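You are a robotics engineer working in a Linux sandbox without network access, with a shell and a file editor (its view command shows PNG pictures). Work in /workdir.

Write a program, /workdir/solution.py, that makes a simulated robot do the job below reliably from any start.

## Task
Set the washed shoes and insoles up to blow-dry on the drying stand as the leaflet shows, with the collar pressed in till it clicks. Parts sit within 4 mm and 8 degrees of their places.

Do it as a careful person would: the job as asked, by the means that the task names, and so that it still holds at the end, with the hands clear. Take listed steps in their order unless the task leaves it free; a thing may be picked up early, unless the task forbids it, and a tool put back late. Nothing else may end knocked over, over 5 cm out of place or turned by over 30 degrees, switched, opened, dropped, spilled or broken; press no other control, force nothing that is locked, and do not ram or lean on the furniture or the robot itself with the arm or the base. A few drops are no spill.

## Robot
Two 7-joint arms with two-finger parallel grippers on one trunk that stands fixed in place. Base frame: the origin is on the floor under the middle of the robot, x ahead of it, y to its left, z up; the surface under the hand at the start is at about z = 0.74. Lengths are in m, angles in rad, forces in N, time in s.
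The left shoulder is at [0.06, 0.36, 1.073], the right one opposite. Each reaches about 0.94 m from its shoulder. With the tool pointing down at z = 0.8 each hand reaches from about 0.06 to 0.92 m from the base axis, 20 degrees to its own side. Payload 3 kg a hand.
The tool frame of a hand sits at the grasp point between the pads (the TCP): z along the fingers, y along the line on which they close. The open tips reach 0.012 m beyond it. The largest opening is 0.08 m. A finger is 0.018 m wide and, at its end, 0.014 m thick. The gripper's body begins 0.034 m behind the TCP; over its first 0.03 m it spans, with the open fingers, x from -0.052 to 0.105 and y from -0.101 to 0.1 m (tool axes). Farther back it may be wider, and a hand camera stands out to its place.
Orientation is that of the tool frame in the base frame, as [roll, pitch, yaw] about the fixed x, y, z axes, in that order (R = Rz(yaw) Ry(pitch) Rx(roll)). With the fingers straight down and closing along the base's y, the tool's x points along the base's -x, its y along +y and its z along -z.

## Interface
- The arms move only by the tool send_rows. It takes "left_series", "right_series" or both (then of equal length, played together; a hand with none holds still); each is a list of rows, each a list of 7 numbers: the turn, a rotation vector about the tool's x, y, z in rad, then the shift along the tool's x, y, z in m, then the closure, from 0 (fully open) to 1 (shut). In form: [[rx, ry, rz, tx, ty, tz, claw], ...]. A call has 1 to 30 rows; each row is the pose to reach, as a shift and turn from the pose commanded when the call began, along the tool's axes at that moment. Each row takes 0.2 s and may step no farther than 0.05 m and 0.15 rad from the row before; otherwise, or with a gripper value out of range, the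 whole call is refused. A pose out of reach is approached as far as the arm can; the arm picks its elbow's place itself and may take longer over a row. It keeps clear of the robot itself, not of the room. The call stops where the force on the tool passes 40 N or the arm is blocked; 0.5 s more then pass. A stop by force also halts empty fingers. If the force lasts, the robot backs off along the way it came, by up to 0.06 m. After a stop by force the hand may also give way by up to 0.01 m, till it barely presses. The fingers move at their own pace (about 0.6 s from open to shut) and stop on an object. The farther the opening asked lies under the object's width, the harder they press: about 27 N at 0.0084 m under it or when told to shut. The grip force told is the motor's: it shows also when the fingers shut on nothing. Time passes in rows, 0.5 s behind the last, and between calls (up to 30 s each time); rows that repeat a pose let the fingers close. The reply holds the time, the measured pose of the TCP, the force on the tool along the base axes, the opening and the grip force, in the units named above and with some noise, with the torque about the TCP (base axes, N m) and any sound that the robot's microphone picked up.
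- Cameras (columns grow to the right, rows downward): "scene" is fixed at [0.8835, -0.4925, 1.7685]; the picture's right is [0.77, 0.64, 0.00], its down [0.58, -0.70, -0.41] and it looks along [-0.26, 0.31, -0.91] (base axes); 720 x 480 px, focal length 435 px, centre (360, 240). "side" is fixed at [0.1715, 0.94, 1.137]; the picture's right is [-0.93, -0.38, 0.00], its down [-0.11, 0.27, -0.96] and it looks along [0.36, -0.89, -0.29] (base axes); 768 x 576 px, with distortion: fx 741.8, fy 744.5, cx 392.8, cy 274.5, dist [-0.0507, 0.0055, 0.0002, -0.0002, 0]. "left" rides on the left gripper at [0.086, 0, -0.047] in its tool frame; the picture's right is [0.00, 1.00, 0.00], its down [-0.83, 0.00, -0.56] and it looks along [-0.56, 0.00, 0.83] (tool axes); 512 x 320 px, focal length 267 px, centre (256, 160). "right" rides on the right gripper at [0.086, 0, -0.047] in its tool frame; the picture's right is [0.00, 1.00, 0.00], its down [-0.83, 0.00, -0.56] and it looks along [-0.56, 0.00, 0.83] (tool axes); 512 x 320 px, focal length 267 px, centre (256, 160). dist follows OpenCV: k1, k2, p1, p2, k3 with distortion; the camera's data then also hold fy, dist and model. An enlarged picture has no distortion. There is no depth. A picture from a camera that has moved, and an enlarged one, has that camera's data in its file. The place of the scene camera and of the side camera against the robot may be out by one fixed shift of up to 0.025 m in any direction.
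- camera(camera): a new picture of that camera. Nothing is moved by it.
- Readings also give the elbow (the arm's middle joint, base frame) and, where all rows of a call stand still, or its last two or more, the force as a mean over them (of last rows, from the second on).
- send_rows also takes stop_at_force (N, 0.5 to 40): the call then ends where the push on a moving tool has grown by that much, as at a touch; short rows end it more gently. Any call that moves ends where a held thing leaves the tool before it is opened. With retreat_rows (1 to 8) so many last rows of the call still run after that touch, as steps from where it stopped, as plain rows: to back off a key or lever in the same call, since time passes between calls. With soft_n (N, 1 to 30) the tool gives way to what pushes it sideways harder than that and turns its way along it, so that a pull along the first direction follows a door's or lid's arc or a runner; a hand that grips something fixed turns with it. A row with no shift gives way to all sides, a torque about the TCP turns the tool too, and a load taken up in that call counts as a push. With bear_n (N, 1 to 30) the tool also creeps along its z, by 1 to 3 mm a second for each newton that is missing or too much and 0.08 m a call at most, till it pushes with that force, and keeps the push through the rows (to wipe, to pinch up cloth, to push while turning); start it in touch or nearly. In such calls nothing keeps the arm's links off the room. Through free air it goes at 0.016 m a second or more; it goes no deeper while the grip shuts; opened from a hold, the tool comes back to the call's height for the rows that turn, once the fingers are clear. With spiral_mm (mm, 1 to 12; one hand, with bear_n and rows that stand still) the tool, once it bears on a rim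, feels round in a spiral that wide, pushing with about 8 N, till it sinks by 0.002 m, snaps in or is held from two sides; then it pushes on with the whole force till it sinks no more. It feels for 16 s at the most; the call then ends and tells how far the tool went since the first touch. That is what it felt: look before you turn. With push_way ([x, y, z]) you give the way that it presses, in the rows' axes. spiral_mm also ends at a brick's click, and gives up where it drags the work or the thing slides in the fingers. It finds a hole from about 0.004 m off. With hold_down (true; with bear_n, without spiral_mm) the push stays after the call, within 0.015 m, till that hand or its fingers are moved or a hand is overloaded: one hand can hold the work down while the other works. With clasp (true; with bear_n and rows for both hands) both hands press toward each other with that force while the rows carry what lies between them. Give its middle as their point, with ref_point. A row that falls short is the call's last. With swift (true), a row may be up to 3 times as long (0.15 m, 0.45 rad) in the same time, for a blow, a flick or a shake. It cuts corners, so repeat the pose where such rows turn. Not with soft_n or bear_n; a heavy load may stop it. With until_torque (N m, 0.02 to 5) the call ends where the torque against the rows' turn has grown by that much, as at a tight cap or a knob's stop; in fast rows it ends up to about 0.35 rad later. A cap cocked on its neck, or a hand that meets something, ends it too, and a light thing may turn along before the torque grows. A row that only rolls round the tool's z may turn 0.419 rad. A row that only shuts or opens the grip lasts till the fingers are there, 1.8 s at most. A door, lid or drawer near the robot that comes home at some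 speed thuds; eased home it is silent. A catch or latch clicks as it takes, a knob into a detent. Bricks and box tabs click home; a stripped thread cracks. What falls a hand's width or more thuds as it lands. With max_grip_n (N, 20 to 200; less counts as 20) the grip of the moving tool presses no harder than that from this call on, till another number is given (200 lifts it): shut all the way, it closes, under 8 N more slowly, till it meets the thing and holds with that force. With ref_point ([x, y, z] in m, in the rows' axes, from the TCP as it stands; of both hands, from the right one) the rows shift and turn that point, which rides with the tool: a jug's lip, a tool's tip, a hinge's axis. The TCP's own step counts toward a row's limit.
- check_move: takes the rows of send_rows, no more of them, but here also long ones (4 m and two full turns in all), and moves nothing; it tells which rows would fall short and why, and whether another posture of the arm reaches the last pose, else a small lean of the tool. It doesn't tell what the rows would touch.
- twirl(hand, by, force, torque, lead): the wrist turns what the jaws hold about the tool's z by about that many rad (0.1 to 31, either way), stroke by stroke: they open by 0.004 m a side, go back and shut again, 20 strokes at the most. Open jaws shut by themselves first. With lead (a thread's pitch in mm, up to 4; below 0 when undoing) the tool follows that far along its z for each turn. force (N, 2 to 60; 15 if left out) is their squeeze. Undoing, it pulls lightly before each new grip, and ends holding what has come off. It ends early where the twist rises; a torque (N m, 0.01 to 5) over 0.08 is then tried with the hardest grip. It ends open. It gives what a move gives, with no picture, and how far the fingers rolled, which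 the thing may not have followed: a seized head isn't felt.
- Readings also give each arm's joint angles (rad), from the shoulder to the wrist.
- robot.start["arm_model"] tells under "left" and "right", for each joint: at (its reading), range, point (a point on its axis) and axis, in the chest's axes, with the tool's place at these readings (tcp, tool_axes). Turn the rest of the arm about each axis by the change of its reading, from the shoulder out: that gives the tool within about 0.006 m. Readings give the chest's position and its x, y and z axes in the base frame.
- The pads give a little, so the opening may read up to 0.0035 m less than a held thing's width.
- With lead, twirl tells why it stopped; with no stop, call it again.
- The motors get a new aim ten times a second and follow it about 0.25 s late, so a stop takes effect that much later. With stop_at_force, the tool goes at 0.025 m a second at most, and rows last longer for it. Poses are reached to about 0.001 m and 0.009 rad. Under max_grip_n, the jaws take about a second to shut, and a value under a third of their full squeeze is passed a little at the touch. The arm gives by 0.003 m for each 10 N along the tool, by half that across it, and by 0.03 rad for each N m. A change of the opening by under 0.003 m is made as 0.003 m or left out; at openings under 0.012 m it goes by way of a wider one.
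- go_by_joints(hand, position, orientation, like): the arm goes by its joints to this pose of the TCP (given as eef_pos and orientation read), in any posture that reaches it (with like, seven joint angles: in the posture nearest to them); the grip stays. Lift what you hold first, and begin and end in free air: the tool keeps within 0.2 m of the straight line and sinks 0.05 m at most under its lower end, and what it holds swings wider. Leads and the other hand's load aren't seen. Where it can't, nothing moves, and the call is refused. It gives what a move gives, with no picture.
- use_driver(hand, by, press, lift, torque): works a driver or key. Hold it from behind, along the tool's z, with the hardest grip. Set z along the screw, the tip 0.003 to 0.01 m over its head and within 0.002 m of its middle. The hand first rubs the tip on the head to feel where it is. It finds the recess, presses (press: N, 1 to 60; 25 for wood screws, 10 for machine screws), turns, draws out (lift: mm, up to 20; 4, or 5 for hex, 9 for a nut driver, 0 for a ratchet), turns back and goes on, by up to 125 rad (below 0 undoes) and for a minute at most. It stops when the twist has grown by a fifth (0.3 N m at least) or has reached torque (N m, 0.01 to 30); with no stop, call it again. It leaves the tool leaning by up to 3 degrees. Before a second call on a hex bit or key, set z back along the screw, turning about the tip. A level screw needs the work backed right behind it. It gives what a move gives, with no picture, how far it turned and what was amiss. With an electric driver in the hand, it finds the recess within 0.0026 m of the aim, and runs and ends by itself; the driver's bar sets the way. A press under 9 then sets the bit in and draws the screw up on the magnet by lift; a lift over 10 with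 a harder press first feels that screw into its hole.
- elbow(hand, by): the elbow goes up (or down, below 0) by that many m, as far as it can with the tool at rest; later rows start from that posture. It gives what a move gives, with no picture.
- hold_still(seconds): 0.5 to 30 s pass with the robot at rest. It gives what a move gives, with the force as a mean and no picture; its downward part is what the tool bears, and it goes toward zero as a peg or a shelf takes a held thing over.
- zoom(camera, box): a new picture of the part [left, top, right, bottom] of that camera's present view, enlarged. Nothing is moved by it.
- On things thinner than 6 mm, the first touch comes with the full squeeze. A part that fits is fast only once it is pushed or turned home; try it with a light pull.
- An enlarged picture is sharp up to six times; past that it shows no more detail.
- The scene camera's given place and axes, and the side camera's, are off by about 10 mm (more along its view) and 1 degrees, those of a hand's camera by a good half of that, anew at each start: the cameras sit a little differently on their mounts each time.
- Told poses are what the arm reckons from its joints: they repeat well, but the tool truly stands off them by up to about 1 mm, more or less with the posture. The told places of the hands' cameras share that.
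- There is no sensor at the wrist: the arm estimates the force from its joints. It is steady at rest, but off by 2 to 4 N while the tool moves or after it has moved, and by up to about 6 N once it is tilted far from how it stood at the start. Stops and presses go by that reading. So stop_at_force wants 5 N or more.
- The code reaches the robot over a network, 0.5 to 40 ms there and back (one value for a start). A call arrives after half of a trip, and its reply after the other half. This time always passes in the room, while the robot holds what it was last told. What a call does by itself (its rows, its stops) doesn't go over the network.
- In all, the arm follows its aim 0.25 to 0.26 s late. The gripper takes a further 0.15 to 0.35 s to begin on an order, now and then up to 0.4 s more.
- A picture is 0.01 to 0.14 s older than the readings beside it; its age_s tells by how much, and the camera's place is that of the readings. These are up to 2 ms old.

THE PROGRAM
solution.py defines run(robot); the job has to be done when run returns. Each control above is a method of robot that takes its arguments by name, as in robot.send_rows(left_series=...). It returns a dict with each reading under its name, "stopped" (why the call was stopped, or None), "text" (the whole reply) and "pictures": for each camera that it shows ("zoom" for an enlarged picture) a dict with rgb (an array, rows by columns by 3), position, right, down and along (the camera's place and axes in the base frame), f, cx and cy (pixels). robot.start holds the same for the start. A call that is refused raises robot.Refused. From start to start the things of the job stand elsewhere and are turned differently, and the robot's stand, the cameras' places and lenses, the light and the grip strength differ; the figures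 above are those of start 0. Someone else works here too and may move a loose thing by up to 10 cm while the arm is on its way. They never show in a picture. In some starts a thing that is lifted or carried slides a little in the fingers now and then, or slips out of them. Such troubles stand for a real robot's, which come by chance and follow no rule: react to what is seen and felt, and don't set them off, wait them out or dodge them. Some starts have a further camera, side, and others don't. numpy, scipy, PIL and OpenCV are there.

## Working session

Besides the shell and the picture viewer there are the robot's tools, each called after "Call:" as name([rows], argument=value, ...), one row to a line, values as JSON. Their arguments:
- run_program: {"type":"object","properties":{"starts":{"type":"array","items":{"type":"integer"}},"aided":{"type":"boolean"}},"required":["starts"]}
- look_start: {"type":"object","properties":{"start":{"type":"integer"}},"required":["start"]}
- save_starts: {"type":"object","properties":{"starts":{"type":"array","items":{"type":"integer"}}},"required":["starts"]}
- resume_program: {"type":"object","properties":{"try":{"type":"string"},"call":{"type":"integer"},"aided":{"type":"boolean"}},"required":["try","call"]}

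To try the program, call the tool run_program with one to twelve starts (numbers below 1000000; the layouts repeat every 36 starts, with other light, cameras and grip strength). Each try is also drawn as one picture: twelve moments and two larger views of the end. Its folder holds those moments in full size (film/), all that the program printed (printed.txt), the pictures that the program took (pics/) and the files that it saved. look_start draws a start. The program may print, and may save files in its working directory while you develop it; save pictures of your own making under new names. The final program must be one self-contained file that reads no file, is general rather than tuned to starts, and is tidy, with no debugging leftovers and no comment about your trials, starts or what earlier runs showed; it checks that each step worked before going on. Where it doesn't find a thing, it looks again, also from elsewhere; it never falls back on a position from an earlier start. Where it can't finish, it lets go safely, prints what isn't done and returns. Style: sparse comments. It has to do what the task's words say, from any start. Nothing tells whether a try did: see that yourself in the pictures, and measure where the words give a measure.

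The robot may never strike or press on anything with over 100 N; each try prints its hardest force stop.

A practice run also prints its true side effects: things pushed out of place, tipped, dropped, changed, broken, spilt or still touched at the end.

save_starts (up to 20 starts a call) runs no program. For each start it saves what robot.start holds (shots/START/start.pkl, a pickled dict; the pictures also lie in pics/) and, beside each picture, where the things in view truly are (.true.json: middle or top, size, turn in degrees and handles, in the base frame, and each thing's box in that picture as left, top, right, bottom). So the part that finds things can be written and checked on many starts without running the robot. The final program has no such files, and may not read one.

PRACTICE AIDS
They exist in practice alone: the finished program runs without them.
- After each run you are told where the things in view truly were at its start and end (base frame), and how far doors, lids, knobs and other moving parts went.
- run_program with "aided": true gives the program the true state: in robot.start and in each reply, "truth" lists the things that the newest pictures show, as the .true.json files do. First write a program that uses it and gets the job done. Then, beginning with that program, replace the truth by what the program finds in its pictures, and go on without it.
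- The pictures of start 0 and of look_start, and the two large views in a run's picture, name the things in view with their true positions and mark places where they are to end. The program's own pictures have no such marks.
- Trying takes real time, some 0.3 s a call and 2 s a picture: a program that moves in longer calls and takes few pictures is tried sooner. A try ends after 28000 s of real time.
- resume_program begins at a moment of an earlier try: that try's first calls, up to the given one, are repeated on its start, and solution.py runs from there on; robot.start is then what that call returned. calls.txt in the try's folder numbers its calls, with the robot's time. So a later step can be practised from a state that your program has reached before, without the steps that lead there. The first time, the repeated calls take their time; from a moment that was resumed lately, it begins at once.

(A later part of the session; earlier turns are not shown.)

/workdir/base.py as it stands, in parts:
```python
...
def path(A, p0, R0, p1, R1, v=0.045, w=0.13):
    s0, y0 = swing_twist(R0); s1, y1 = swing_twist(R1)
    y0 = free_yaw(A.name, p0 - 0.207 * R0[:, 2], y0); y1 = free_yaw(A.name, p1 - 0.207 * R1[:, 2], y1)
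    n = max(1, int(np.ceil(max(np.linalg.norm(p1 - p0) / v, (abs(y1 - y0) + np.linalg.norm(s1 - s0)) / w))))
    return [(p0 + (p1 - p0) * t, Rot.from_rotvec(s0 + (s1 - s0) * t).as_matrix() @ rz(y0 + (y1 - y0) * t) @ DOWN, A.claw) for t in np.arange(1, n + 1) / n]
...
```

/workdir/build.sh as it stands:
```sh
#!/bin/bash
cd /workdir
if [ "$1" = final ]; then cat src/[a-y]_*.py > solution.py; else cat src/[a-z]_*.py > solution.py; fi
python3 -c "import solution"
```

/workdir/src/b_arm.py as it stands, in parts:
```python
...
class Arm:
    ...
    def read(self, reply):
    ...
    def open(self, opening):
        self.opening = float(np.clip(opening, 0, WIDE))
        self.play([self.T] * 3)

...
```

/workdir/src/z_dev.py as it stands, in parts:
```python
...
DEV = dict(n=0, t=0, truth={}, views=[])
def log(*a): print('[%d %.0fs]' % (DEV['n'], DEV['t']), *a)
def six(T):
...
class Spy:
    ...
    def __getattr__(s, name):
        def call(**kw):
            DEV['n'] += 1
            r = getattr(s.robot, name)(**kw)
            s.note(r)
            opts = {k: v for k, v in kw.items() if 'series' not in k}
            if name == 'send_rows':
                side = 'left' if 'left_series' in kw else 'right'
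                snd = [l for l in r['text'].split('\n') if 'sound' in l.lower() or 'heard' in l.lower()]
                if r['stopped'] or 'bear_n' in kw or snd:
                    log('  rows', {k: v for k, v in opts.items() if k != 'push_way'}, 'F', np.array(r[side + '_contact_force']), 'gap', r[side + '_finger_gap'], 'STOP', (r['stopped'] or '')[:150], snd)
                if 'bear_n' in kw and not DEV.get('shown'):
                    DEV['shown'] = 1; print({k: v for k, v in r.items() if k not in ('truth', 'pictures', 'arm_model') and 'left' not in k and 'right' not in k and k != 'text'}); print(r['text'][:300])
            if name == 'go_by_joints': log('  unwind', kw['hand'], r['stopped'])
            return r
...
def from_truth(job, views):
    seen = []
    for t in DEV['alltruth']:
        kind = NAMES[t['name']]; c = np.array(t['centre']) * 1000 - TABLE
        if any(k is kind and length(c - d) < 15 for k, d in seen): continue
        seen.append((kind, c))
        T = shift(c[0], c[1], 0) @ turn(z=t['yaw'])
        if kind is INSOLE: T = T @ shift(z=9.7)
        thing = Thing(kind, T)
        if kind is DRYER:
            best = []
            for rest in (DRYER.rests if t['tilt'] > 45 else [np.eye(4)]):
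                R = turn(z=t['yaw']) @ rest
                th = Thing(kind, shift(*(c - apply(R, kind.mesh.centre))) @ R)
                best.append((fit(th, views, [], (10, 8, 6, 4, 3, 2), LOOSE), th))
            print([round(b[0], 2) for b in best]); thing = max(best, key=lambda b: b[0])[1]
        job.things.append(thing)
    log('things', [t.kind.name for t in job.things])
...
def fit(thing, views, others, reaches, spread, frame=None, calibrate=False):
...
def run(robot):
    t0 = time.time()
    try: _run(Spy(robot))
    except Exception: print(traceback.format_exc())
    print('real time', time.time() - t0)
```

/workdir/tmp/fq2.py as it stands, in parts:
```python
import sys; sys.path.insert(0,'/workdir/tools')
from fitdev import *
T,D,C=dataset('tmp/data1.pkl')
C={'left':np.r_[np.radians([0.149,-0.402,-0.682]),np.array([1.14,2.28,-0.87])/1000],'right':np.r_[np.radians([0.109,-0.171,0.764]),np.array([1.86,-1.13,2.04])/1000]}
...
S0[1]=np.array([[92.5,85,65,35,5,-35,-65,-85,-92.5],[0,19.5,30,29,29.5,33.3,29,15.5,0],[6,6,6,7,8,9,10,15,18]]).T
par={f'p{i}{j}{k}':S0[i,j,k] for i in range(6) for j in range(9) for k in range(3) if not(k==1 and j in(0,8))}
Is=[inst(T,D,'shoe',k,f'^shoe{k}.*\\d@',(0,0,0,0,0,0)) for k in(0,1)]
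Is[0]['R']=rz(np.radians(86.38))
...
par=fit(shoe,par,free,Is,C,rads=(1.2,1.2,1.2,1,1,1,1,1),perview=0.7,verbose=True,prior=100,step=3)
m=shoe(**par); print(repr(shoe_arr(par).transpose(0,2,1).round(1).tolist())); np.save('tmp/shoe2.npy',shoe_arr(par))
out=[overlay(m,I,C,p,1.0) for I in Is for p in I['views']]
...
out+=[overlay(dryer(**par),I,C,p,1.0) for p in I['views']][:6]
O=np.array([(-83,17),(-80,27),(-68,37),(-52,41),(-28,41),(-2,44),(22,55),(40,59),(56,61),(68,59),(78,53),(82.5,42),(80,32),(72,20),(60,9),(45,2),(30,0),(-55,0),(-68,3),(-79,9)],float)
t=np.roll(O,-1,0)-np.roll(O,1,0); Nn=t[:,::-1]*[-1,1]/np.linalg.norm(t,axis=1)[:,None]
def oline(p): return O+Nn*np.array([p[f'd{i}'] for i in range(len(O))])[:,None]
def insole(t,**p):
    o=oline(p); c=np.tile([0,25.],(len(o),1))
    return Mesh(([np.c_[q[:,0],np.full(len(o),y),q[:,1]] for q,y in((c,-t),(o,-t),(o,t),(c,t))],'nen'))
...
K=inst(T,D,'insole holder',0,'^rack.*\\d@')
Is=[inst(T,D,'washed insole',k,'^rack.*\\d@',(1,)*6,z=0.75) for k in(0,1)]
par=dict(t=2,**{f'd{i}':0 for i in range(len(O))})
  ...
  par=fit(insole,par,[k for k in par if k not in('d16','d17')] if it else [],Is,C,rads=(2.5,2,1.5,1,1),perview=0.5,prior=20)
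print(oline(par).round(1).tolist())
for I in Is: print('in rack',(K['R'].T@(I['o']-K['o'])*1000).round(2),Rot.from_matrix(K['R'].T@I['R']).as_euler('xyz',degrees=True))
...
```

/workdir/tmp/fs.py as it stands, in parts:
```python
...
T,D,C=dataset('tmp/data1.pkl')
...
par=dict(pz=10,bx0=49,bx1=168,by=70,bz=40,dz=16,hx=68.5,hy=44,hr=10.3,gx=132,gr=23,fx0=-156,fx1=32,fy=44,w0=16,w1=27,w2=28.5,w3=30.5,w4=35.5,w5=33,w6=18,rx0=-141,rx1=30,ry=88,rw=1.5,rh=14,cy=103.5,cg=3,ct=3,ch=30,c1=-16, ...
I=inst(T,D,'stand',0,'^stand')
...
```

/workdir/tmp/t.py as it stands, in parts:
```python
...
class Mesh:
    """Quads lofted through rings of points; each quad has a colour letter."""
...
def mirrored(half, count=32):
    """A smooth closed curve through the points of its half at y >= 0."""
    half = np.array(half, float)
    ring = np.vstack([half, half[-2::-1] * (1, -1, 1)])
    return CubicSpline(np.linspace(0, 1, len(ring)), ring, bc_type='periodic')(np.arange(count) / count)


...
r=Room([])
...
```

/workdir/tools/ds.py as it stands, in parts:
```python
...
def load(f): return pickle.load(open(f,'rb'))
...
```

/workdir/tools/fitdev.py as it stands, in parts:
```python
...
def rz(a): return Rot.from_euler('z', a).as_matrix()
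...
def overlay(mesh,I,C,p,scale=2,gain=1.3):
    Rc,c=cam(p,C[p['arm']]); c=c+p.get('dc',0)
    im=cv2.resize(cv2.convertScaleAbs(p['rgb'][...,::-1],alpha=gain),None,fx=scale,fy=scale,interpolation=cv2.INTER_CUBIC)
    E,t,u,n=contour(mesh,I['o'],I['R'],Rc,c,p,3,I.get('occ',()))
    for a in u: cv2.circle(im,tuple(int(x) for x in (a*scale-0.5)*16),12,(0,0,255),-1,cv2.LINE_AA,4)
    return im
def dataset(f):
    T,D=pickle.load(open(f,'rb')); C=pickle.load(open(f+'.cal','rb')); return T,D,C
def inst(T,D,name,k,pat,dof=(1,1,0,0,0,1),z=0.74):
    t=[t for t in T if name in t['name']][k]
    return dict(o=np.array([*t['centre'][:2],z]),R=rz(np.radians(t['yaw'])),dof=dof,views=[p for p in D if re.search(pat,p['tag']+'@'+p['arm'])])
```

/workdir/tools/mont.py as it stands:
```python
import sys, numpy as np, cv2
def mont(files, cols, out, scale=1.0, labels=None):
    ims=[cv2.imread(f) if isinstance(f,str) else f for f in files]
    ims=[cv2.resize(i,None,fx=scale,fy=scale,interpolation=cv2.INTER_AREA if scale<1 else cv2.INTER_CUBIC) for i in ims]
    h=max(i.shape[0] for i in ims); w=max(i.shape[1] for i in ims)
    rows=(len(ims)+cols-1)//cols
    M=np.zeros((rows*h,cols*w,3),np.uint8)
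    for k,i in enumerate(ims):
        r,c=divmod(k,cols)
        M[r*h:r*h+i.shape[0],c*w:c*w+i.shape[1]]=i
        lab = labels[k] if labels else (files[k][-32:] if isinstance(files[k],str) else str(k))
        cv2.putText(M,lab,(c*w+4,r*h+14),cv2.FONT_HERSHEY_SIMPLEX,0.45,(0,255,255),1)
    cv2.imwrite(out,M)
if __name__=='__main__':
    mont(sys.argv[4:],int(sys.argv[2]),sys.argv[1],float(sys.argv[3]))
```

Call:
resume_program(try="009_start3", call=43, aided=true)

```text
start 3: the program ran to its end; ended at 93 s after 16 calls; force stops 0; side effects: air shoe0 is still touched; picture: runs/010_start3/film.png
truly, at the start (base frame, m): drying stand middle [0.628, 0.055, 0.761], turned -89.0 degrees; washed green shoe middle [0.455, 0.346, 0.774], turned -42.0 degrees; washed insole middle [0.716, 0.365, 0.782], turned -90.0 degrees; pipe joiner middle [0.576, -0.216, 0.771], turned -150.0 degrees; air spout middle [0.386, -0.192, 0.768], turned 3.0 degrees; washed green shoe middle [0.625, 0.352, 0.774], turned -85.0 degrees; washed insole middle [0.756, 0.365, 0.782], turned -90.0 degrees; pipe joiner middle [0.499, -0.254, 0.771], turned 63.0 degrees; air spout middle [0.663, -0.268, 0.768], turned 93.0 degrees; scent cartridge middle [0.364, -0.265, 0.751], turned -36.0 degrees; travel hair dryer middle [0.762, -0.275, 0.817], turned -117.0 degrees; dryer collar middle [0.427, 0.084, 0.76], turned 47.0 degrees; wooden insole holder middle [0.738, 0.365, 0.76], turned -90.0 degrees; leaflet middle [0.93, 0.08, 0.873], turned -90.0 degrees; wooden dryer holder middle [0.782, -0.235, 0.758], turned -117.0 degrees
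truly, at the end (base frame, m): drying stand middle [0.628, 0.055, 0.761], turned -89.0 degrees; washed green shoe middle [0.451, 0.289, 0.837], turned -43.0 degrees; washed insole middle [0.716, 0.365, 0.782], turned -90.0 degrees; pipe joiner middle [0.576, -0.216, 0.771], turned -150.0 degrees; air spout middle [0.386, -0.192, 0.768], turned 3.0 degrees; washed green shoe middle [0.625, 0.352, 0.774], turned -85.0 degrees; washed insole middle [0.756, 0.365, 0.782], turned -90.0 degrees; pipe joiner middle [0.499, -0.254, 0.771], turned 63.0 degrees; air spout middle [0.663, -0.268, 0.768], turned 93.0 degrees; scent cartridge middle [0.364, -0.265, 0.751], turned -36.0 degrees; travel hair dryer middle [0.762, -0.275, 0.817], turned -117.0 degrees; dryer collar middle [0.427, 0.084, 0.76], turned 47.0 degrees; wooden insole holder middle [0.738, 0.365, 0.76], turned -90.0 degrees
[2 80s] 0 52.5 [ 2.   0.1 -2.3] 26.8 [([0.454, 0.346, 0.839], 0), ([0.625, 0.352, 0.774], 0)] [463.  338.3 105.6]
[4 82s] 1 52.5 [ 1.4  1.  -1.3] 26.5 [([0.454, 0.286, 0.839], 0), ([0.625, 0.352, 0.774], 0)] [463.5 277.9 105.8]
[6 84s] 2 52.5 [ 1.  -0.5 -1.2] 26.6 [([0.454, 0.346, 0.839], 0), ([0.625, 0.352, 0.774], 0)] [463.5 337.7 105.4]
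[8 86s] 3 52.5 [ 0.9  0.6 -1. ] 27.5 [([0.453, 0.287, 0.839], 0), ([0.625, 0.352, 0.774], 0)] [462.3 278.7 105.6]
[10 88s] 4 52.5 [ 0.8 -0.5 -2.8] 27.2 [([0.454, 0.346, 0.839], 0), ([0.625, 0.352, 0.774], 0)] [463.1 337.6 105.6]
[12 90s] 5 52.5 [ 1.   1.2 -2.1] 27.3 [([0.453, 0.287, 0.839], 0), ([0.625, 0.352, 0.774], 0)] [462.5 278.5 105.8]
[14 91s] 6 51.5 [ 2.7 -0.1 -1.2] 24.4 [([0.45, 0.349, 0.836], 4), ([0.625, 0.352, 0.774], 0)] [463.1 337.7 105. ]
[16 93s] 7 51.5 [ 0.2  0.1 -2. ] 24.6 [([0.451, 0.289, 0.837], 4), ([0.625, 0.352, 0.774], 0)] [463.4 278.3 105.6]
```

```bash
cd /workdir && python3 - <<'E'
p='src/z_dev.py'; s=open(p).read()
s=s.replace("def log(*a): print('[%d %.0fs]' % (DEV['n'], DEV['t']), *a)","LOG = open('log.txt', 'w') if __name__ != 'solution' else None\ndef log(*a): print('[%d %.0fs]' % (DEV['n'], DEV['t']), *a, file=LOG, flush=True)")
s=s.replace("print({k: v for k, v in r.items() if k not in ('truth', 'pictures', 'arm_model') and 'left' not in k and 'right' not in k and k != 'text'}); print(r['text'][:300])","log({k: v for k, v in r.items() if k not in ('truth', 'pictures', 'arm_model') and 'left' not in k and 'right' not in k and k != 'text'}); log(r['text'][:300])")
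s=s.replace("except Exception: print(traceback.format_exc())","except Exception: log(traceback.format_exc()); print(traceback.format_exc()[-200:])")
s=s.replace("print([round(b[0], 2) for b in best]); ","")
open(p,'w').write(s)
E
./build.sh
```

```text
(no output)
```

Call:
run_program(starts=[8], aided=true)

```text
start 8: the program ran to its end; ended at 179 s after 119 calls; force stops 0; side effects: air insole0 is still touched; picture: runs/011_start8/film.png
truly, at the start (base frame, m): drying stand middle [0.554, 0.13, 0.761], turned -179.0 degrees; washed green shoe middle [0.357, 0.423, 0.774], turned 146.0 degrees; washed insole middle [0.73, 0.396, 0.782], turned -86.0 degrees; pipe joiner middle [0.509, -0.111, 0.771], turned 98.0 degrees; air spout middle [0.451, -0.227, 0.768], turned -11.0 degrees; washed green shoe middle [0.642, 0.391, 0.774], turned -92.0 degrees; washed insole middle [0.77, 0.399, 0.782], turned -86.0 degrees; pipe joiner middle [0.403, -0.12, 0.771], turned 88.0 degrees; air spout middle [0.588, -0.103, 0.768], turned -55.0 degrees; scent cartridge middle [0.56, -0.239, 0.751], turned -124.0 degrees; travel hair dryer middle [0.731, -0.196, 0.817], turned -102.0 degrees; dryer collar middle [0.673, -0.371, 0.76], turned -40.0 degrees; wooden dryer holder middle [0.74, -0.152, 0.758], turned -102.0 degrees; wooden insole holder middle [0.751, 0.397, 0.76], turned -86.0 degrees
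truly, at the end (base frame, m): drying stand middle [0.554, 0.13, 0.761], turned -179.0 degrees; washed green shoe middle [0.612, 0.176, 0.786], turned -178.0 degrees; washed insole middle [0.737, 0.396, 0.786], turned -85.0 degrees; pipe joiner middle [0.509, -0.111, 0.771], turned 98.0 degrees; air spout middle [0.451, -0.227, 0.768], turned -11.0 degrees; washed green shoe middle [0.614, 0.087, 0.786], turned -178.0 degrees; washed insole middle [0.616, -0.01, 0.748], turned 180.0 degrees; pipe joiner middle [0.403, -0.12, 0.771], turned 88.0 degrees; air spout middle [0.588, -0.103, 0.768], turned -55.0 degrees; scent cartridge middle [0.56, -0.239, 0.751], turned -124.0 degrees; travel hair dryer middle [0.731, -0.196, 0.817], turned -102.0 degrees; dryer collar middle [0.673, -0.371, 0.76], turned -40.0 degrees; wooden insole holder middle [0.756, 0.403, 0.76], turned -85.0 degrees; leaflet middle [0.913, 0.064, 0.873], turned -89.0 degrees
^^^^^^^^^^^^
  File "solution.py", line 897, in take
    raise Mishap(f'the hand met something on its way to the {thing.kind.name}')
<run_path>.Mishap: the hand met something on its way to the insole

real time 72.89790964126587
```

```bash
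cd /workdir && grep -v " 14 q" runs/011_start8/log.txt | cut -c1-220 | head -150
```

```text
[18 33s]  fit dryer 8 q 0.52 [ 745.3 -153.8    2.3    0.7   -1.  -102. ] moved 7.5 1.2
[18 33s] things ['stand', 'shoe', 'insole', 'joiner', 'spout', 'shoe', 'insole', 'joiner', 'spout', 'cartridge', 'dryer', 'collar', 'dryer holder', 'insole rack', 'leaflet']
[32 62s] mounts {'left': array([-1.1, -2.2, -4.4,  0.1,  0.5,  0.2]), 'right': array([-0.3, -1.2, -3.5, -0. ,  0.2, -0.2])}
[32 62s] plan shoe 12.8 1
[32 62s] TAKE left shoe grasp [14.  0. 40. 10.  0.  0.] opening 71.5 tool [642.4 377.4  40.   10.   -0.  -92. ]
[34 69s]  fit shoe 1 q 0.94 [642.9 390.4   0.   -0.   -0.  -92.2] moved 1.0 0.1
[36 70s]  fit shoe 1 q 0.92 [642.9 390.7   0.   -0.   -0.  -92.1] moved 0.3 0.1
[42 78s]   open left 0 -> gap 53.7 F [-0.8 -0.7 -0.7] q [-0.14  0.57  0.09  2.19 -0.13  0.2  -1.55]
[43 80s] PUT [ 614.9   87.8   10.3    0.     0.  -178.6] tool [ 600.9   87.5   50.3   10.     0.  -178.6] F [-0.7 -0.2 -2.9]
[45 84s]  fit stand 1 q 0.74 [ 553.9  130.4    0.     0.     0.  -178.7] moved 0.0 0.1
[46 84s]  grip shoe q 0.85 delta [ 1.3 -0.   0.5 -0.7  0.8  0.9]
[50 88s]  fit stand 1 q 0.76 [ 553.9  130.5    0.     0.     0.  -178.7] moved 0.2 0.1
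[51 88s]  grip shoe q 0.93 delta [-0.2 -0.1 -3.1  0.7 -2.  -0.1]
[55 92s]   rows {'stop_at_force': 7} F [-0.5  1.3 -0.1] gap 0.0535 STOP stopped in row 2 (left hand): the force on the tool changed by as much as was asked; the commanded pose now lies on the row's line, as far along as 
[55 92s] put: left 4.2
[56 93s]   open left 65.5 -> gap 65.6 F [ 0.3  1.4 -0.1] q [-0.06  0.67  0.48  2.05 -0.35  0.42 -2.47]
[58 96s]  fit shoe 1 q 0.78 [ 617.1   86.6   14.6    0.2    0.3 -178.3] moved 2.6 0.3
[58 96s] plan shoe 14.0 1
[58 96s] TAKE left shoe grasp [ 14.    0.   40.  -10.3  14.8 177.3] opening 71.5 tool [346.5 430.   40.  -10.3  14.8 -36.1]
[60 102s]  fit shoe 1 q 0.91 [358.  422.3   0.    0.    0.  146.4] moved 0.2 0.2
[62 103s]  fit shoe 1 q 0.89 [358.3 422.4   0.   -0.    0.  146.4] moved 0.3 0.0
[68 110s]   open left 0 -> gap 53.7 F [-1.9  0.4  0.1] q [-0.48  0.17  0.22  2.82 -0.26  0.47 -0.62]
[69 112s] PUT [ 612.8  175.9   10.3    0.     0.  -178.7] tool [598.8 175.6  50.3 -10.3  14.8  -1.4] F [-0.4  0.  -1.8]
[71 116s]  fit stand 1 q 0.89 [ 554.8  130.3    0.     0.     0.  -178.6] moved 1.0 0.1
[72 116s]  grip shoe q 0.99 delta [ 0.7 -0.8 -1.9  0.1  0.  -0.6]
[76 119s]  fit stand 1 q 0.89 [ 554.4  130.5    0.     0.     0.  -178.7] moved 0.4 0.1
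[77 119s]  grip shoe q 0.95 delta [ 0.6 -0.1 -0.6  0.1 -1.   0.5]
[81 123s]   rows {'stop_at_force': 7} F [-1.9  1.6  2.1] gap 0.0537 STOP stopped in row 2 (left hand): the force on the tool changed by as much as was asked; the commanded pose now lies on the row's line, as far along as
[81 123s] put: left 4.8
[82 124s]   open left 65.7 -> gap 65.6 F [-1.7  0.4  0.5] q [-0.09  0.65  0.37  1.95  0.01  0.81  0.23]
[84 127s]  fit shoe 1 q 0.72 [ 614.   176.6   15.2   -0.2    0.2 -178.6] moved 0.7 0.1
[84 127s] plan insole 17.9 1
[84 127s] TAKE left insole grasp [-15.   0.  34.   0. -15.   0.] opening 20 tool [772.4 413.9  41.7  -3.1 -15.  -85.1]
[86 136s]  fit insole 1 q 0.96 [771.9 398.4   8.4   3.   -1.6 -86.3] moved 0.9 1.2
[88 137s]  fit insole 1 q 0.97 [772.4 397.1   8.1   3.4  -0.9 -86.2] moved 1.4 0.8
[94 146s]   open left 0 -> gap 3.5 F [-1.3  1.6  0.4] q [-0.5   1.02  0.5   1.38 -0.21  0.91 -1.55]
[95 147s] PUT [ 616.9   30.4   10.4   -6.     0.  -178.7] tool [ 632.    27.1   44.2   -6.2  -14.9 -177.1] F [-2.   1.1 -0.8]
[97 153s]  fit stand 1 q 0.75 [ 553.4  130.6    0.     0.     0.  -178.6] moved 1.0 0.1
[98 153s]  grip insole q 0.97 delta [ 3.   0.2 -0.2  0.6  5.  -0.2]
[102 156s]  fit stand 1 q 0.79 [ 553.2  130.1    0.     0.     0.  -178.5] moved 0.5 0.1
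[103 156s]  grip insole q 0.88 delta [ 2.6  0.1  0.1  0.8  3.9 -0.4]
[107 160s]   rows {'stop_at_force': 7} F [-1.8  0.8  1.9] gap 0.0035 STOP stopped in row 2 (left hand): the force on the tool changed by as much as was asked; the commanded pose now lies on the row's line, as far along a
[107 160s] put: left 24.9
[108 162s]   open left 11 -> gap 11.3 F [0.  0.  0.4] q [-0.01  1.1   0.77  1.28 -0.5   1.4  -2.35]
[109 164s]   rows {} F [-1.8  0.4 -0.6] gap 0.0113 STOP  ['heard: thud']
[110 164s]  fit insole 1 q 0.31 [ 621.7   29.1   39.1  -11.8    1.9 -178.4] moved 7.6 6.1
[110 164s] plan insole 16.5 1
[110 164s] TAKE left insole grasp [10.  0. 39.  0.  0.  0.] opening 20 tool [731.7 386.8  49.9   0.    0.  -85.8]
[112 170s]  fit insole 1 q 0.59 [738.  381.9  -2.8  11.4  -4.  -84.8] moved 21.4 9.4
[114 172s]  fit insole 1 q 0.41 [748.3 379.6 -11.5  22.4   4.7 -81.9] moved 13.7 14.3
[119 179s]   rows {'stop_at_force': 9} F [-0.3  0.6  0.7] gap 0.0205 STOP stopped in row 12 (left hand): the force on the tool changed by as much as was asked; the commanded pose now lies on the row's line, as far along 
[119 179s] Traceback (most recent call last):
  File "solution.py", line 1056, in run
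    try: _run(Spy(robot))
         ~~~~^^^^^^^^^^^^
  File "solution.py", line 971, in run
    Job(robot).work()
    ~~~~~~~~~~~~~~~^^
  File "solution.py", line 965, in work
    self.bring([seat for seat in seats if seat not in self.seated])
    ~~~~~~~~~~^^^^^^^^^^^^^^^^^^^^^^^^^^^^^^^^^^^^^^^^^^^^^^^^^^^^^
  File "solution.py", line 954, in bring
    self.take(arm, thing, where, kind.grasps[g], opening)
    ~~~~~~~~~^^^^^^^^^^^^^^^^^^^^^^^^^^^^^^^^^^^^^^^^^^^^
  File "solution.py", line 1046, in take
    _take(s, arm, thing, where, grasp, opening)
    ~~~~~^^^^^^^^^^^^^^^^^^^^^^^^^^^^^^^^^^^^^^
  File "solution.py", line 897, in take
    raise Mishap(f'the hand met something on its way to the {thing.kind.name}')
<run_path>.Mishap: the hand met something on its way to the insole
```

```bash
cd /workdir && python3 - <<'E'
import json,glob
s=set()
for f in glob.glob('shots/[0-3]/pics/*.true.json'):
    for t in json.load(open(f))['things']: s.add((t['name'],tuple(t['size']),tuple(t['foot_top_z'])))
for x in sorted(s): print(x)
E
cd runs/011_start8 && python3 ../../tools/mont.py ../../tmp/a.png 4 0.95 fit_0{46,51,58,77,86,88,97,98}* fit_1{02,03,10,12}*
```

```text
('air spout', (0.103, 0.028, 0.057), (0.74, 0.797))
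('dryer collar', (0.056, 0.056, 0.04), (0.74, 0.78))
('drying stand', (0.34, 0.23, 0.042), (0.74, 0.782))
('leaflet', (0.42, 0.193, 0.265), (0.74, 1.005))
('pipe joiner', (0.029, 0.029, 0.062), (0.74, 0.802))
('scent cartridge', (0.044, 0.044, 0.023), (0.74, 0.763))
('travel hair dryer', (0.141, 0.056, 0.14), (0.72, 0.803))
('travel hair dryer', (0.141, 0.056, 0.14), (0.744, 0.89))
('washed green shoe', (0.185, 0.067, 0.068), (0.74, 0.808))
('washed insole', (0.164, 0.004, 0.063), (0.75, 0.813))
('wooden dryer holder', (0.09, 0.09, 0.036), (0.74, 0.776))
('wooden insole holder', (0.2, 0.064, 0.04), (0.74, 0.78))
```

View /workdir/tmp/a.png

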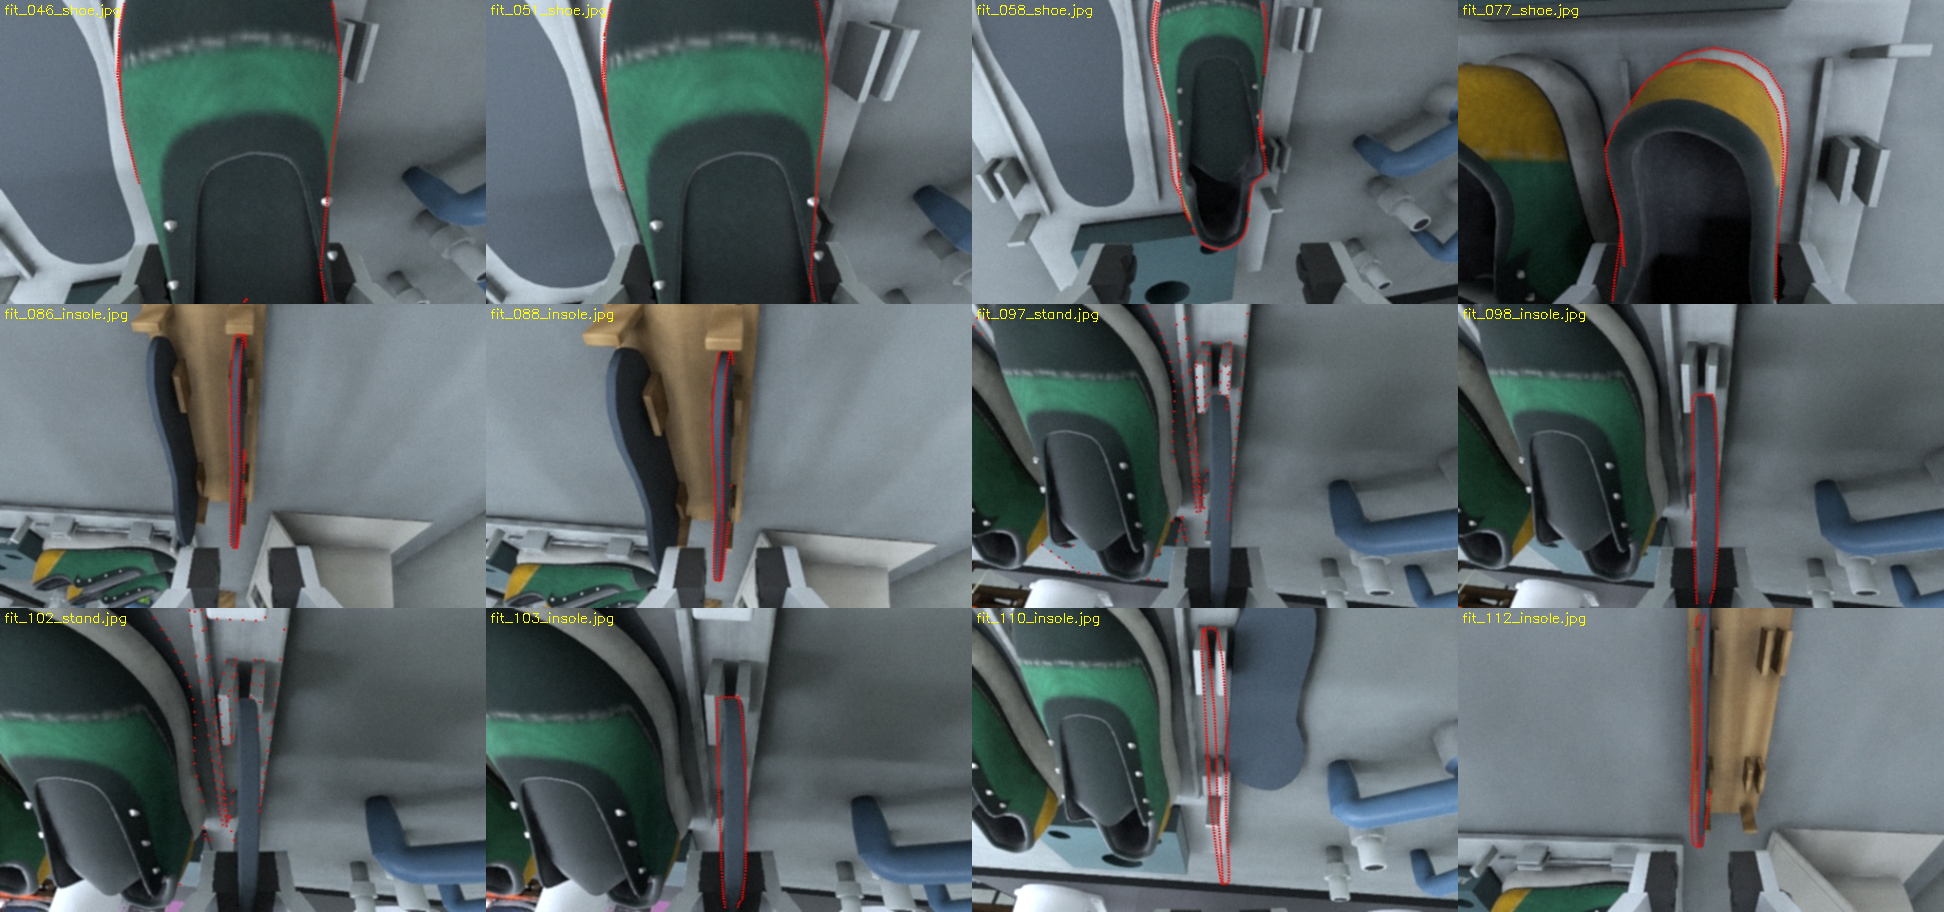

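```bash
cd /workdir && cat > tmp/fs2.py <<'E'
exec(open('tmp/fs.py').read().split("if __name__")[0])
print({a:(np.degrees(C[a][:3]).round(3),(C[a][3:]*1000).round(2)) for a in C})
par.update(pz=12,bx0=48,bz=42,dz=18,hx=68,fx0=-156,fx1=31.5,fy=44.3,w0=19.1,w1=28,w2=28.8,w3=30.7,w4=36.3,w5=32.2,w6=18.6,rx0=-140.3,rx1=29.5,rw=1.7,rh=17,cy=102.6,cg=3.3,ct=3.2,ch=32,c1=-15.3,c2=-110.6,cl=12,p1=30.9,p2=-151.8,pt=1.6,ph=42,ex=-164,et=1.5,ey=80.5,eh=34)
import copy
for name,free in (('fixed',[k for k in par if k not in('px','py','pz','bz')]),('free',[k for k in par if k not in('px','py')])):
  for arm in ('left','right'):
    J=dict(I,views=[p for p in I['views'] if p['arm']==arm]); C2=copy.deepcopy(C)
    for p in J['views']: p.pop('dc',None)
    print(name,arm)
    fit(build,par,free,[J],C2,rads=(2.5,2,1.5,1,.7,.7),fitcam=True,perview=0.5,step=6,verbose=False)
    print(np.degrees(C2[arm][:3]).round(3),(C2[arm][3:]*1000).round(2), 'dc mean',np.mean([p['dc']*1000 for p in J['views'] if 'dc' in p],0).round(2),'sd',np.std([p['dc']*1000 for p in J['views'] if 'dc' in p],0).round(2))
E
time python3 tmp/fs2.py
```

```text
{'left': (array([ 0.09 , -0.484, -0.653]), array([1.55, 1.99, 0.49])), 'right': (array([ 0.265, -0.197,  0.798]), array([1.82, 0.53, 2.56]))}
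fixed left
{'pz': 12.0, 'bx0': 48.38, 'bx1': 168.67, 'by': 70.13, 'bz': 42.0, 'dz': 17.64, 'hx': 68.33, 'hy': 44.26, 'hr': 10.21, 'gx': 132.75, 'gr': 22.92, 'fx0': -156.09, 'fx1': 31.73, 'fy': 44.28, 'w0': 19.16, 'w1': 28.06, 'w2': 28.86, 'w3': 30.57, 'w4': 36.25, 'w5': 32.21, 'w6': 18.54, 'rx0': -140.35, 'rx1': 29.62, 'ry': 88.01, 'rw': 1.66, 'rh': 16.98, 'cy': 102.48, 'cg': 3.4, 'ct': 3.4, 'ch': 32.83, 'c1': -15.09, 'c2': -110.51, 'cl': 12.11, 'p1': 31.04, 'p2': -151.84, 'pw': 5.86, 'pt': 1.68, 'ph': 41.83, 'ex': -164.39, 'et': 1.26, 'ey': 80.46, 'eh': 34.12, 'px': 170.0, 'py': 115.0}
pose [ 0.67591 -0.04315  0.74   ] [ -0.    -0.   -93.61]
[ 0.102 -0.396 -0.654] [ 1.09  2.9  -1.93] dc mean [-0.    0.    0.09] sd [0.28 0.35 0.31]
fixed right
{'pz': 12.0, 'bx0': 47.94, 'bx1': 168.11, 'by': 70.1, 'bz': 42.0, 'dz': 17.97, 'hx': 67.91, 'hy': 44.19, 'hr': 10.25, 'gx': 132.2, 'gr': 22.99, 'fx0': -155.81, 'fx1': 31.35, 'fy': 44.16, 'w0': 19.09, 'w1': 27.97, 'w2': 28.66, 'w3': 30.56, 'w4': 36.14, 'w5': 32.12, 'w6': 18.46, 'rx0': -140.03, 'rx1': 29.27, 'ry': 87.88, 'rw': 1.57, 'rh': 16.34, 'cy': 102.38, 'cg': 3.13, 'ct': 3.72, 'ch': 32.04, 'c1': -15.18, 'c2': -110.42, 'cl': 12.06, 'p1': 30.85, 'p2': -151.66, 'pw': 5.89, 'pt': 1.64, 'ph': 41.75, 'ex': -164.62, 'et': 1.84, 'ey': 80.11, 'eh': 31.85, 'px': 170.0, 'py': 115.0}
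pose [ 0.67663 -0.04324  0.74   ] [  0.    -0.   -93.54]
[ 0.128 -0.166  0.76 ] [ 1.66 -0.4   1.39] dc mean [-0.    0.   -0.02] sd [0.16 0.24 0.36]
free left
{'pz': 10.37, 'bx0': 48.12, 'bx1': 168.34, 'by': 70.1, 'bz': 40.42, 'dz': 16.07, 'hx': 68.07, 'hy': 44.27, 'hr': 10.21, 'gx': 132.45, 'gr': 22.91, 'fx0': -156.24, 'fx1': 31.53, 'fy': 44.26, 'w0': 19.13, 'w1': 28.05, 'w2': 28.87, 'w3': 30.55, 'w4': 36.26, 'w5': 32.21, 'w6': 18.55, 'rx0': -140.42, 'rx1': 29.42, 'ry': 88.0, 'rw': 1.67, 'rh': 15.36, 'cy': 102.47, 'cg': 3.36, 'ct': 3.43, 'ch': 31.24, 'c1': -15.27, 'c2': -110.65, 'cl': 12.1, 'p1': 30.82, 'p2': -151.96, 'pw': 5.86, 'pt': 1.69, 'ph': 40.22, 'ex': -164.49, 'et': 1.22, 'ey': 80.42, 'eh': 32.46, 'px': 170.0, 'py': 115.0}
pose [ 0.67594 -0.04367  0.74   ] [ -0.    -0.   -93.59]
[ 0.132 -0.398 -0.677] [ 0.97  2.05 -0.64] dc mean [-0.    0.   -0.03] sd [0.26 0.26 0.26]
free right
{'pz': 12.44, 'bx0': 48.0, 'bx1': 168.16, 'by': 70.11, 'bz': 42.58, 'dz': 18.52, 'hx': 67.96, 'hy': 44.19, 'hr': 10.25, 'gx': 132.25, 'gr': 22.99, 'fx0': -155.85, 'fx1': 31.4, 'fy': 44.17, 'w0': 19.08, 'w1': 27.95, 'w2': 28.67, 'w3': 30.57, 'w4': 36.14, 'w5': 32.1, 'w6': 18.47, 'rx0': -140.08, 'rx1': 29.36, 'ry': 87.9, 'rw': 1.56, 'rh': 16.81, 'cy': 102.4, 'cg': 3.11, 'ct': 3.75, 'ch': 32.47, 'c1': -15.14, 'c2': -110.51, 'cl': 12.07, 'p1': 30.87, 'p2': -151.7, 'pw': 5.88, 'pt': 1.64, 'ph': 42.25, 'ex': -164.65, 'et': 1.85, 'ey': 80.11, 'eh': 32.27, 'px': 170.0, 'py': 115.0}
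pose [ 0.67662 -0.04328  0.74   ] [  0.    0.  -93.5]
[ 0.147 -0.141  0.723] [1.51 0.02 0.94] dc mean [-0.   -0.    0.01] sd [0.13 0.23 0.35]
real	0m8.574s
user	0m14.975s
sys	0m0.752s
```

```bash
cd /workdir && cat > tmp/fq3.py <<'E'
import sys; sys.path.insert(0,'/workdir/tools')
src=open('tmp/fq2.py').read()
from fitdev import *
T,D,C=dataset('tmp/data1.pkl')
C={'left':np.r_[np.radians([0.102,-0.396,-0.654]),np.array([1.09,2.9,-1.93])/1000],'right':np.r_[np.radians([0.128,-0.166,0.76]),np.array([1.66,-0.4,1.39])/1000]}
exec(src[src.index('O=np.array'):src.index("print(oline")].replace("O=np.array([(-83,17),(-80,27),(-68,37),(-52,41),(-28,41),(-2,44),(22,55),(40,59),(56,61),(68,59),(78,53),(82.5,42),(80,32),(72,20),(60,9),(45,2),(30,0),(-55,0),(-68,3),(-79,9)],float)",
 "O=np.array([[-82.6,18],[-80.5,28.3],[-68.2,38.4],[-52,41.7],[-28,41.7],[-1.8,44.4],[22,55.9],[39.9,60.8],[56,62.6],[68.2,60.6],[78.3,54.2],[83,43],[78.6,33.7],[70.9,22],[59.3,11],[44.9,3.3],[30,0],[-55,0],[-68.7,2.2],[-79.2,9.8]],float)").replace("(1,)*6,z=0.75","(1,1,0,1,0,1),z=0.75").replace("(1,1,0,1,0,1)","(1,1,0,1,1,1)"))
print(oline(par).round(1).tolist())
for I in Is: print('in rack',(K['R'].T@(I['o']-K['o'])*1000).round(2),Rot.from_matrix(K['R'].T@I['R']).as_euler('xyz',degrees=True))
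out=[overlay(insole(**par),I,C,p,1.2) for I in Is[:1] for p in I['views'][7:14:3]]
# shoe
S0=np.load('tmp/shoe2.npy'); S0[1:,:,2]+=1.3
def shoe_arr(p):
    S=S0.copy()
    for k,v in p.items(): S[int(k[1]),int(k[2]),int(k[3])]=v
    return S
def shoe(**p):
    R=[mirrored(h) for h in shoe_arr(p)]
    m=Mesh(([np.tile([0,0,0.],(32,1)),*R,np.tile([10,0,48.],(32,1))],'wwwgggg'))
    m.sharp=m.label[m.E[:,2]]!=m.label[m.E[:,3]]
    return m
par={f'p{i}{j}{k}':S0[i,j,k] for i in range(6) for j in range(9) for k in range(3) if not(k==1 and j in(0,8))}
Is=[inst(T,D,'shoe',k,f'^shoe{k}.*\\d@',(0,0,0,0,0,0)) for k in(0,1)]
Is[0]['R']=rz(np.radians(86.38))
for I in Is: I['dof']=(1,1,0,0,0,1)
fit(shoe,par,[],Is,C,rads=(2,1.5,1),perview=0.4,verbose=False)
for I in Is: I['dof']=(0,)*6
free=[k for k in par if not(k[1]=='0' and k[3]=='2' and k[2] in '12345')]
import io,contextlib
with contextlib.redirect_stdout(io.StringIO()): par=fit(shoe,par,free,Is,C,rads=(1.5,1.2,1.2,1,1,1),perview=0.4,verbose=True,prior=100,step=3)
m=shoe(**par); print(repr(shoe_arr(par).transpose(0,2,1).round(1).tolist())); np.save('tmp/shoe3.npy',shoe_arr(par))
o=[overlay(m,I,C,p,1.2) for I in Is for p in I['views']]
out+=[o[i] for i in (0,3,4,7,10,14)]
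mont(out,3,'tmp/a.png')
E
python3 tmp/fq3.py | cut -c1-1500
```

```text
{'pz': 9.04, 'cy': 20.11, 'cg': 3.7, 'ct': 3.1, 'ch': 29.45, 'c1': -50.17, 'c2': 45.35, 'cl': 12.22, 'p1': 91.81, 'p2': -91.46, 'pw': 5.9, 'pt': 1.64, 'ph': 39.14}
pose [0.78492 0.29321 0.74   ] [  0.    -0.   -93.32]
rad 2.5 n 4391 med mm 0.990
rad 2 n 4111 med mm 0.623
rad 1.5 n 3793 med mm 0.414
rad 1 n 3545 med mm 0.254
rad 1 n 4037 med mm 0.195
{'t': 2.0, 'd0': 0.0, 'd1': 0.0, 'd2': 0.0, 'd3': 0.0, 'd4': 0.0, 'd5': 0.0, 'd6': 0.0, 'd7': 0.0, 'd8': 0.0, 'd9': 0.0, 'd10': 0.0, 'd11': 0.0, 'd12': 0.0, 'd13': 0.0, 'd14': 0.0, 'd15': 0.0, 'd16': 0.0, 'd17': 0.0, 'd18': 0.0, 'd19': 0.0}
pose [0.76484 0.29371 0.75   ] [  2.95  -0.42 -93.17]
pose [0.8053  0.29147 0.75   ] [  3.42  -0.29 -93.23]
rad 2.5 n 4699 med mm 0.152
rad 2 n 4702 med mm 0.120
rad 1.5 n 4695 med mm 0.120
rad 1 n 4627 med mm 0.109
rad 1 n 4623 med mm 0.103
{'t': 1.94, 'd0': 0.44, 'd1': -0.04, 'd2': -0.44, 'd3': -0.54, 'd4': -0.56, 'd5': -0.26, 'd6': -0.04, 'd7': -0.11, 'd8': -0.13, 'd9': -0.15, 'd10': -0.17, 'd11': -0.32, 'd12': -0.1, 'd13': 0.02, 'd14': 0.16, 'd15': -0.28, 'd16': 0.0, 'd17': 0.0, 'd18': 0.96, 'd19': 0.92}
pose [0.76505 0.29365 0.75   ] [  3.33  -0.2  -93.31]
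pose [0.80536 0.29132 0.75   ] [  3.46  -0.12 -93.27]
[[-83.0, 18.0], [-80.5, 28.3], [-68.0, 38.0], [-52.0, 41.2], [-28.0, 41.1], [-1.7, 44.1], [22.0, 55.9], [39.9, 60.7], [56.0, 62.5], [68.1, 60.5], [78.2, 54.1], [82.7, 43.0], [78.5, 33.7], [70.9, 22.0], [59.4, 10.9], [44.8, 3.6], [30.0, 0.0], [-55.0, 0.0], [-69.1, 1.3], [-79.9, 9.2]]
in rack [  0.72 -19.86  10.  ] [ 3.32654189 -0.19798029  0.00925261]
in rack [ 0.71 20.52 10.  ] [ 3.45996541 -0.12023638  0.05419949]
{'p000': 89.92, 'p002': 1.05, 'p010': 83.15, 'p011': 18.28, 'p012': 0.0, 'p020': 64.2, 'p021': 28.53, 'p022': 0.0, 'p030': 34.9, 'p031': 28.85, 'p032': 0.0, 'p040': 5.12, 'p041': 29.26, 'p042': 0.0, 'p050': -35.06, 'p051': 31.29, 'p052': 0.0, 'p060': -63.17, 'p061': 27.42, 'p062': 1.8, 'p070': -82.06, 'p071': 14.06, 'p072': 7.0, 'p080': -88.99, 'p082': 10.06, 'p100': 93.29, 'p102': 7.52, 'p110': 85.61, 'p111': 20.29, 'p112': 7.29, 'p120': 65.17, 'p121': 29.57, 'p122': 6.89, 'p130': 34.99, 'p131': 29.96, 'p132': 8.36, 'p140': 4.84, 'p141': 29.84, 'p142': 8.87, 'p150': -35.43, 'p151': 34.0, 'p152': 10.02, 'p160': -64.44, 'p161': 28.78, 'p162': 11.11, 'p170': -84.44, 'p171': 14.57, 'p172': 16.02, 'p180': -92.56, 'p182': 19.19, 'p200': 87.8, 'p202': 22.61, 'p210': 81.1, 'p211': 16.31, 'p212': 22.9, 'p220': 63.96, 'p221': 24.33, 'p222': 23.38, 'p230': 35.39, 'p231': 25.0, 'p232': 22.05, 'p240': 2.31, 'p241': 25.89, 'p242': 19.75, 'p250': -33.99, 'p251': 31.47, 'p252': 17.72, 'p260': -64.62, 'p261': 27.52, 'p262': 18.05, 'p270': -84.24, 'p271': 15.2, 'p272': 21.73, 'p280': -90.14, 'p282': 24.29, 'p300': 88.38, 'p302': 38.62, 'p310': 82.19, 'p311': 16.78, 'p312': 35.64, 'p320': 64.25, 'p321': 23.93, 'p322': 36.17, 'p330': 38.64, 'p331': 25.08, 'p332': 35.08, 'p340': 11.5, 'p341': 25.83, 'p342': 37.11, 'p350': -30.05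, 'p351': 28.81, 'p352': 30.79, 'p360': -58.63, 'p361': 27.06, 'p362': 26.24, 'p370': -79.7, 'p371': 13.21, 'p372': 30.02, 'p380': -83.27, 'p382': 26.5, 'p400': 82.13, 'p
pose [0.4421  0.27628 0.74   ] [ 0.    0.   86.38]
pose [0.63888 0.2771  0.74   ] [  0.    -0.   -63.11]
[[[89.9, 83.0, 64.1, 34.9, 5.1, -34.9, -63.3, -82.1, -89.1], [0.0, 18.1, 27.8, 28.1, 28.6, 31.0, 27.1, 14.2, 0.0], [1.1, 0.0, 0.0, 0.0, 0.0, 0.0, 1.6, 6.8, 10.0]], [[93.6, 85.7, 65.2, 35.1, 4.6, -35.8, -64.0, -83.9, -92.7], [0.0, 20.4, 29.6, 30.0, 29.9, 34.0, 28.7, 13.7, 0.0], [7.9, 7.6, 6.6, 8.4, 8.5, 9.6, 11.1, 16.0, 19.2]], [[87.9, 81.1, 63.9, 35.5, 2.2, -34.0, -64.6, -84.1, -90.2], [0.0, 16.4, 24.4, 25.0, 25.9, 31.4, 27.5, 15.2, 0.0], [22.6, 22.8, 23.4, 22.0, 19.7, 17.7, 18.0, 21.6, 24.3]], [[88.5, 82.2, 64.3, 38.7, 11.5, -30.1, -58.7, -80.0, -83.4], [0.0, 16.8, 23.9, 25.1, 25.8, 28.8, 27.2, 13.2, 0.0], [38.6, 35.5, 36.1, 35.0, 37.1, 30.9, 26.2, 30.1, 26.7]], [[82.2, 76.1, 62.9, 39.4, 16.3, -4.8, -32.0, -45.8, -49.8], [0.0, 12.7, 19.9, 22.1, 23.3, 21.5, 17.7, 9.8, 0.0], [61.7, 63.3, 54.3, 49.9, 60.1, 51.9, 38.3, 36.0, 35.0]], [[79.9, 73.6, 62.3, 33.8, 16.8, -3.3, -29.9, -38.1, -41.9], [0.0, 11.5, 18.9, 18.7, 22.5, 19.6, 14.7, 8.4, 0.0], [66.3, 66.0, 58.2, 56.3, 67.1, 59.0, 45.4, 41.6, 41.8]]]
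```

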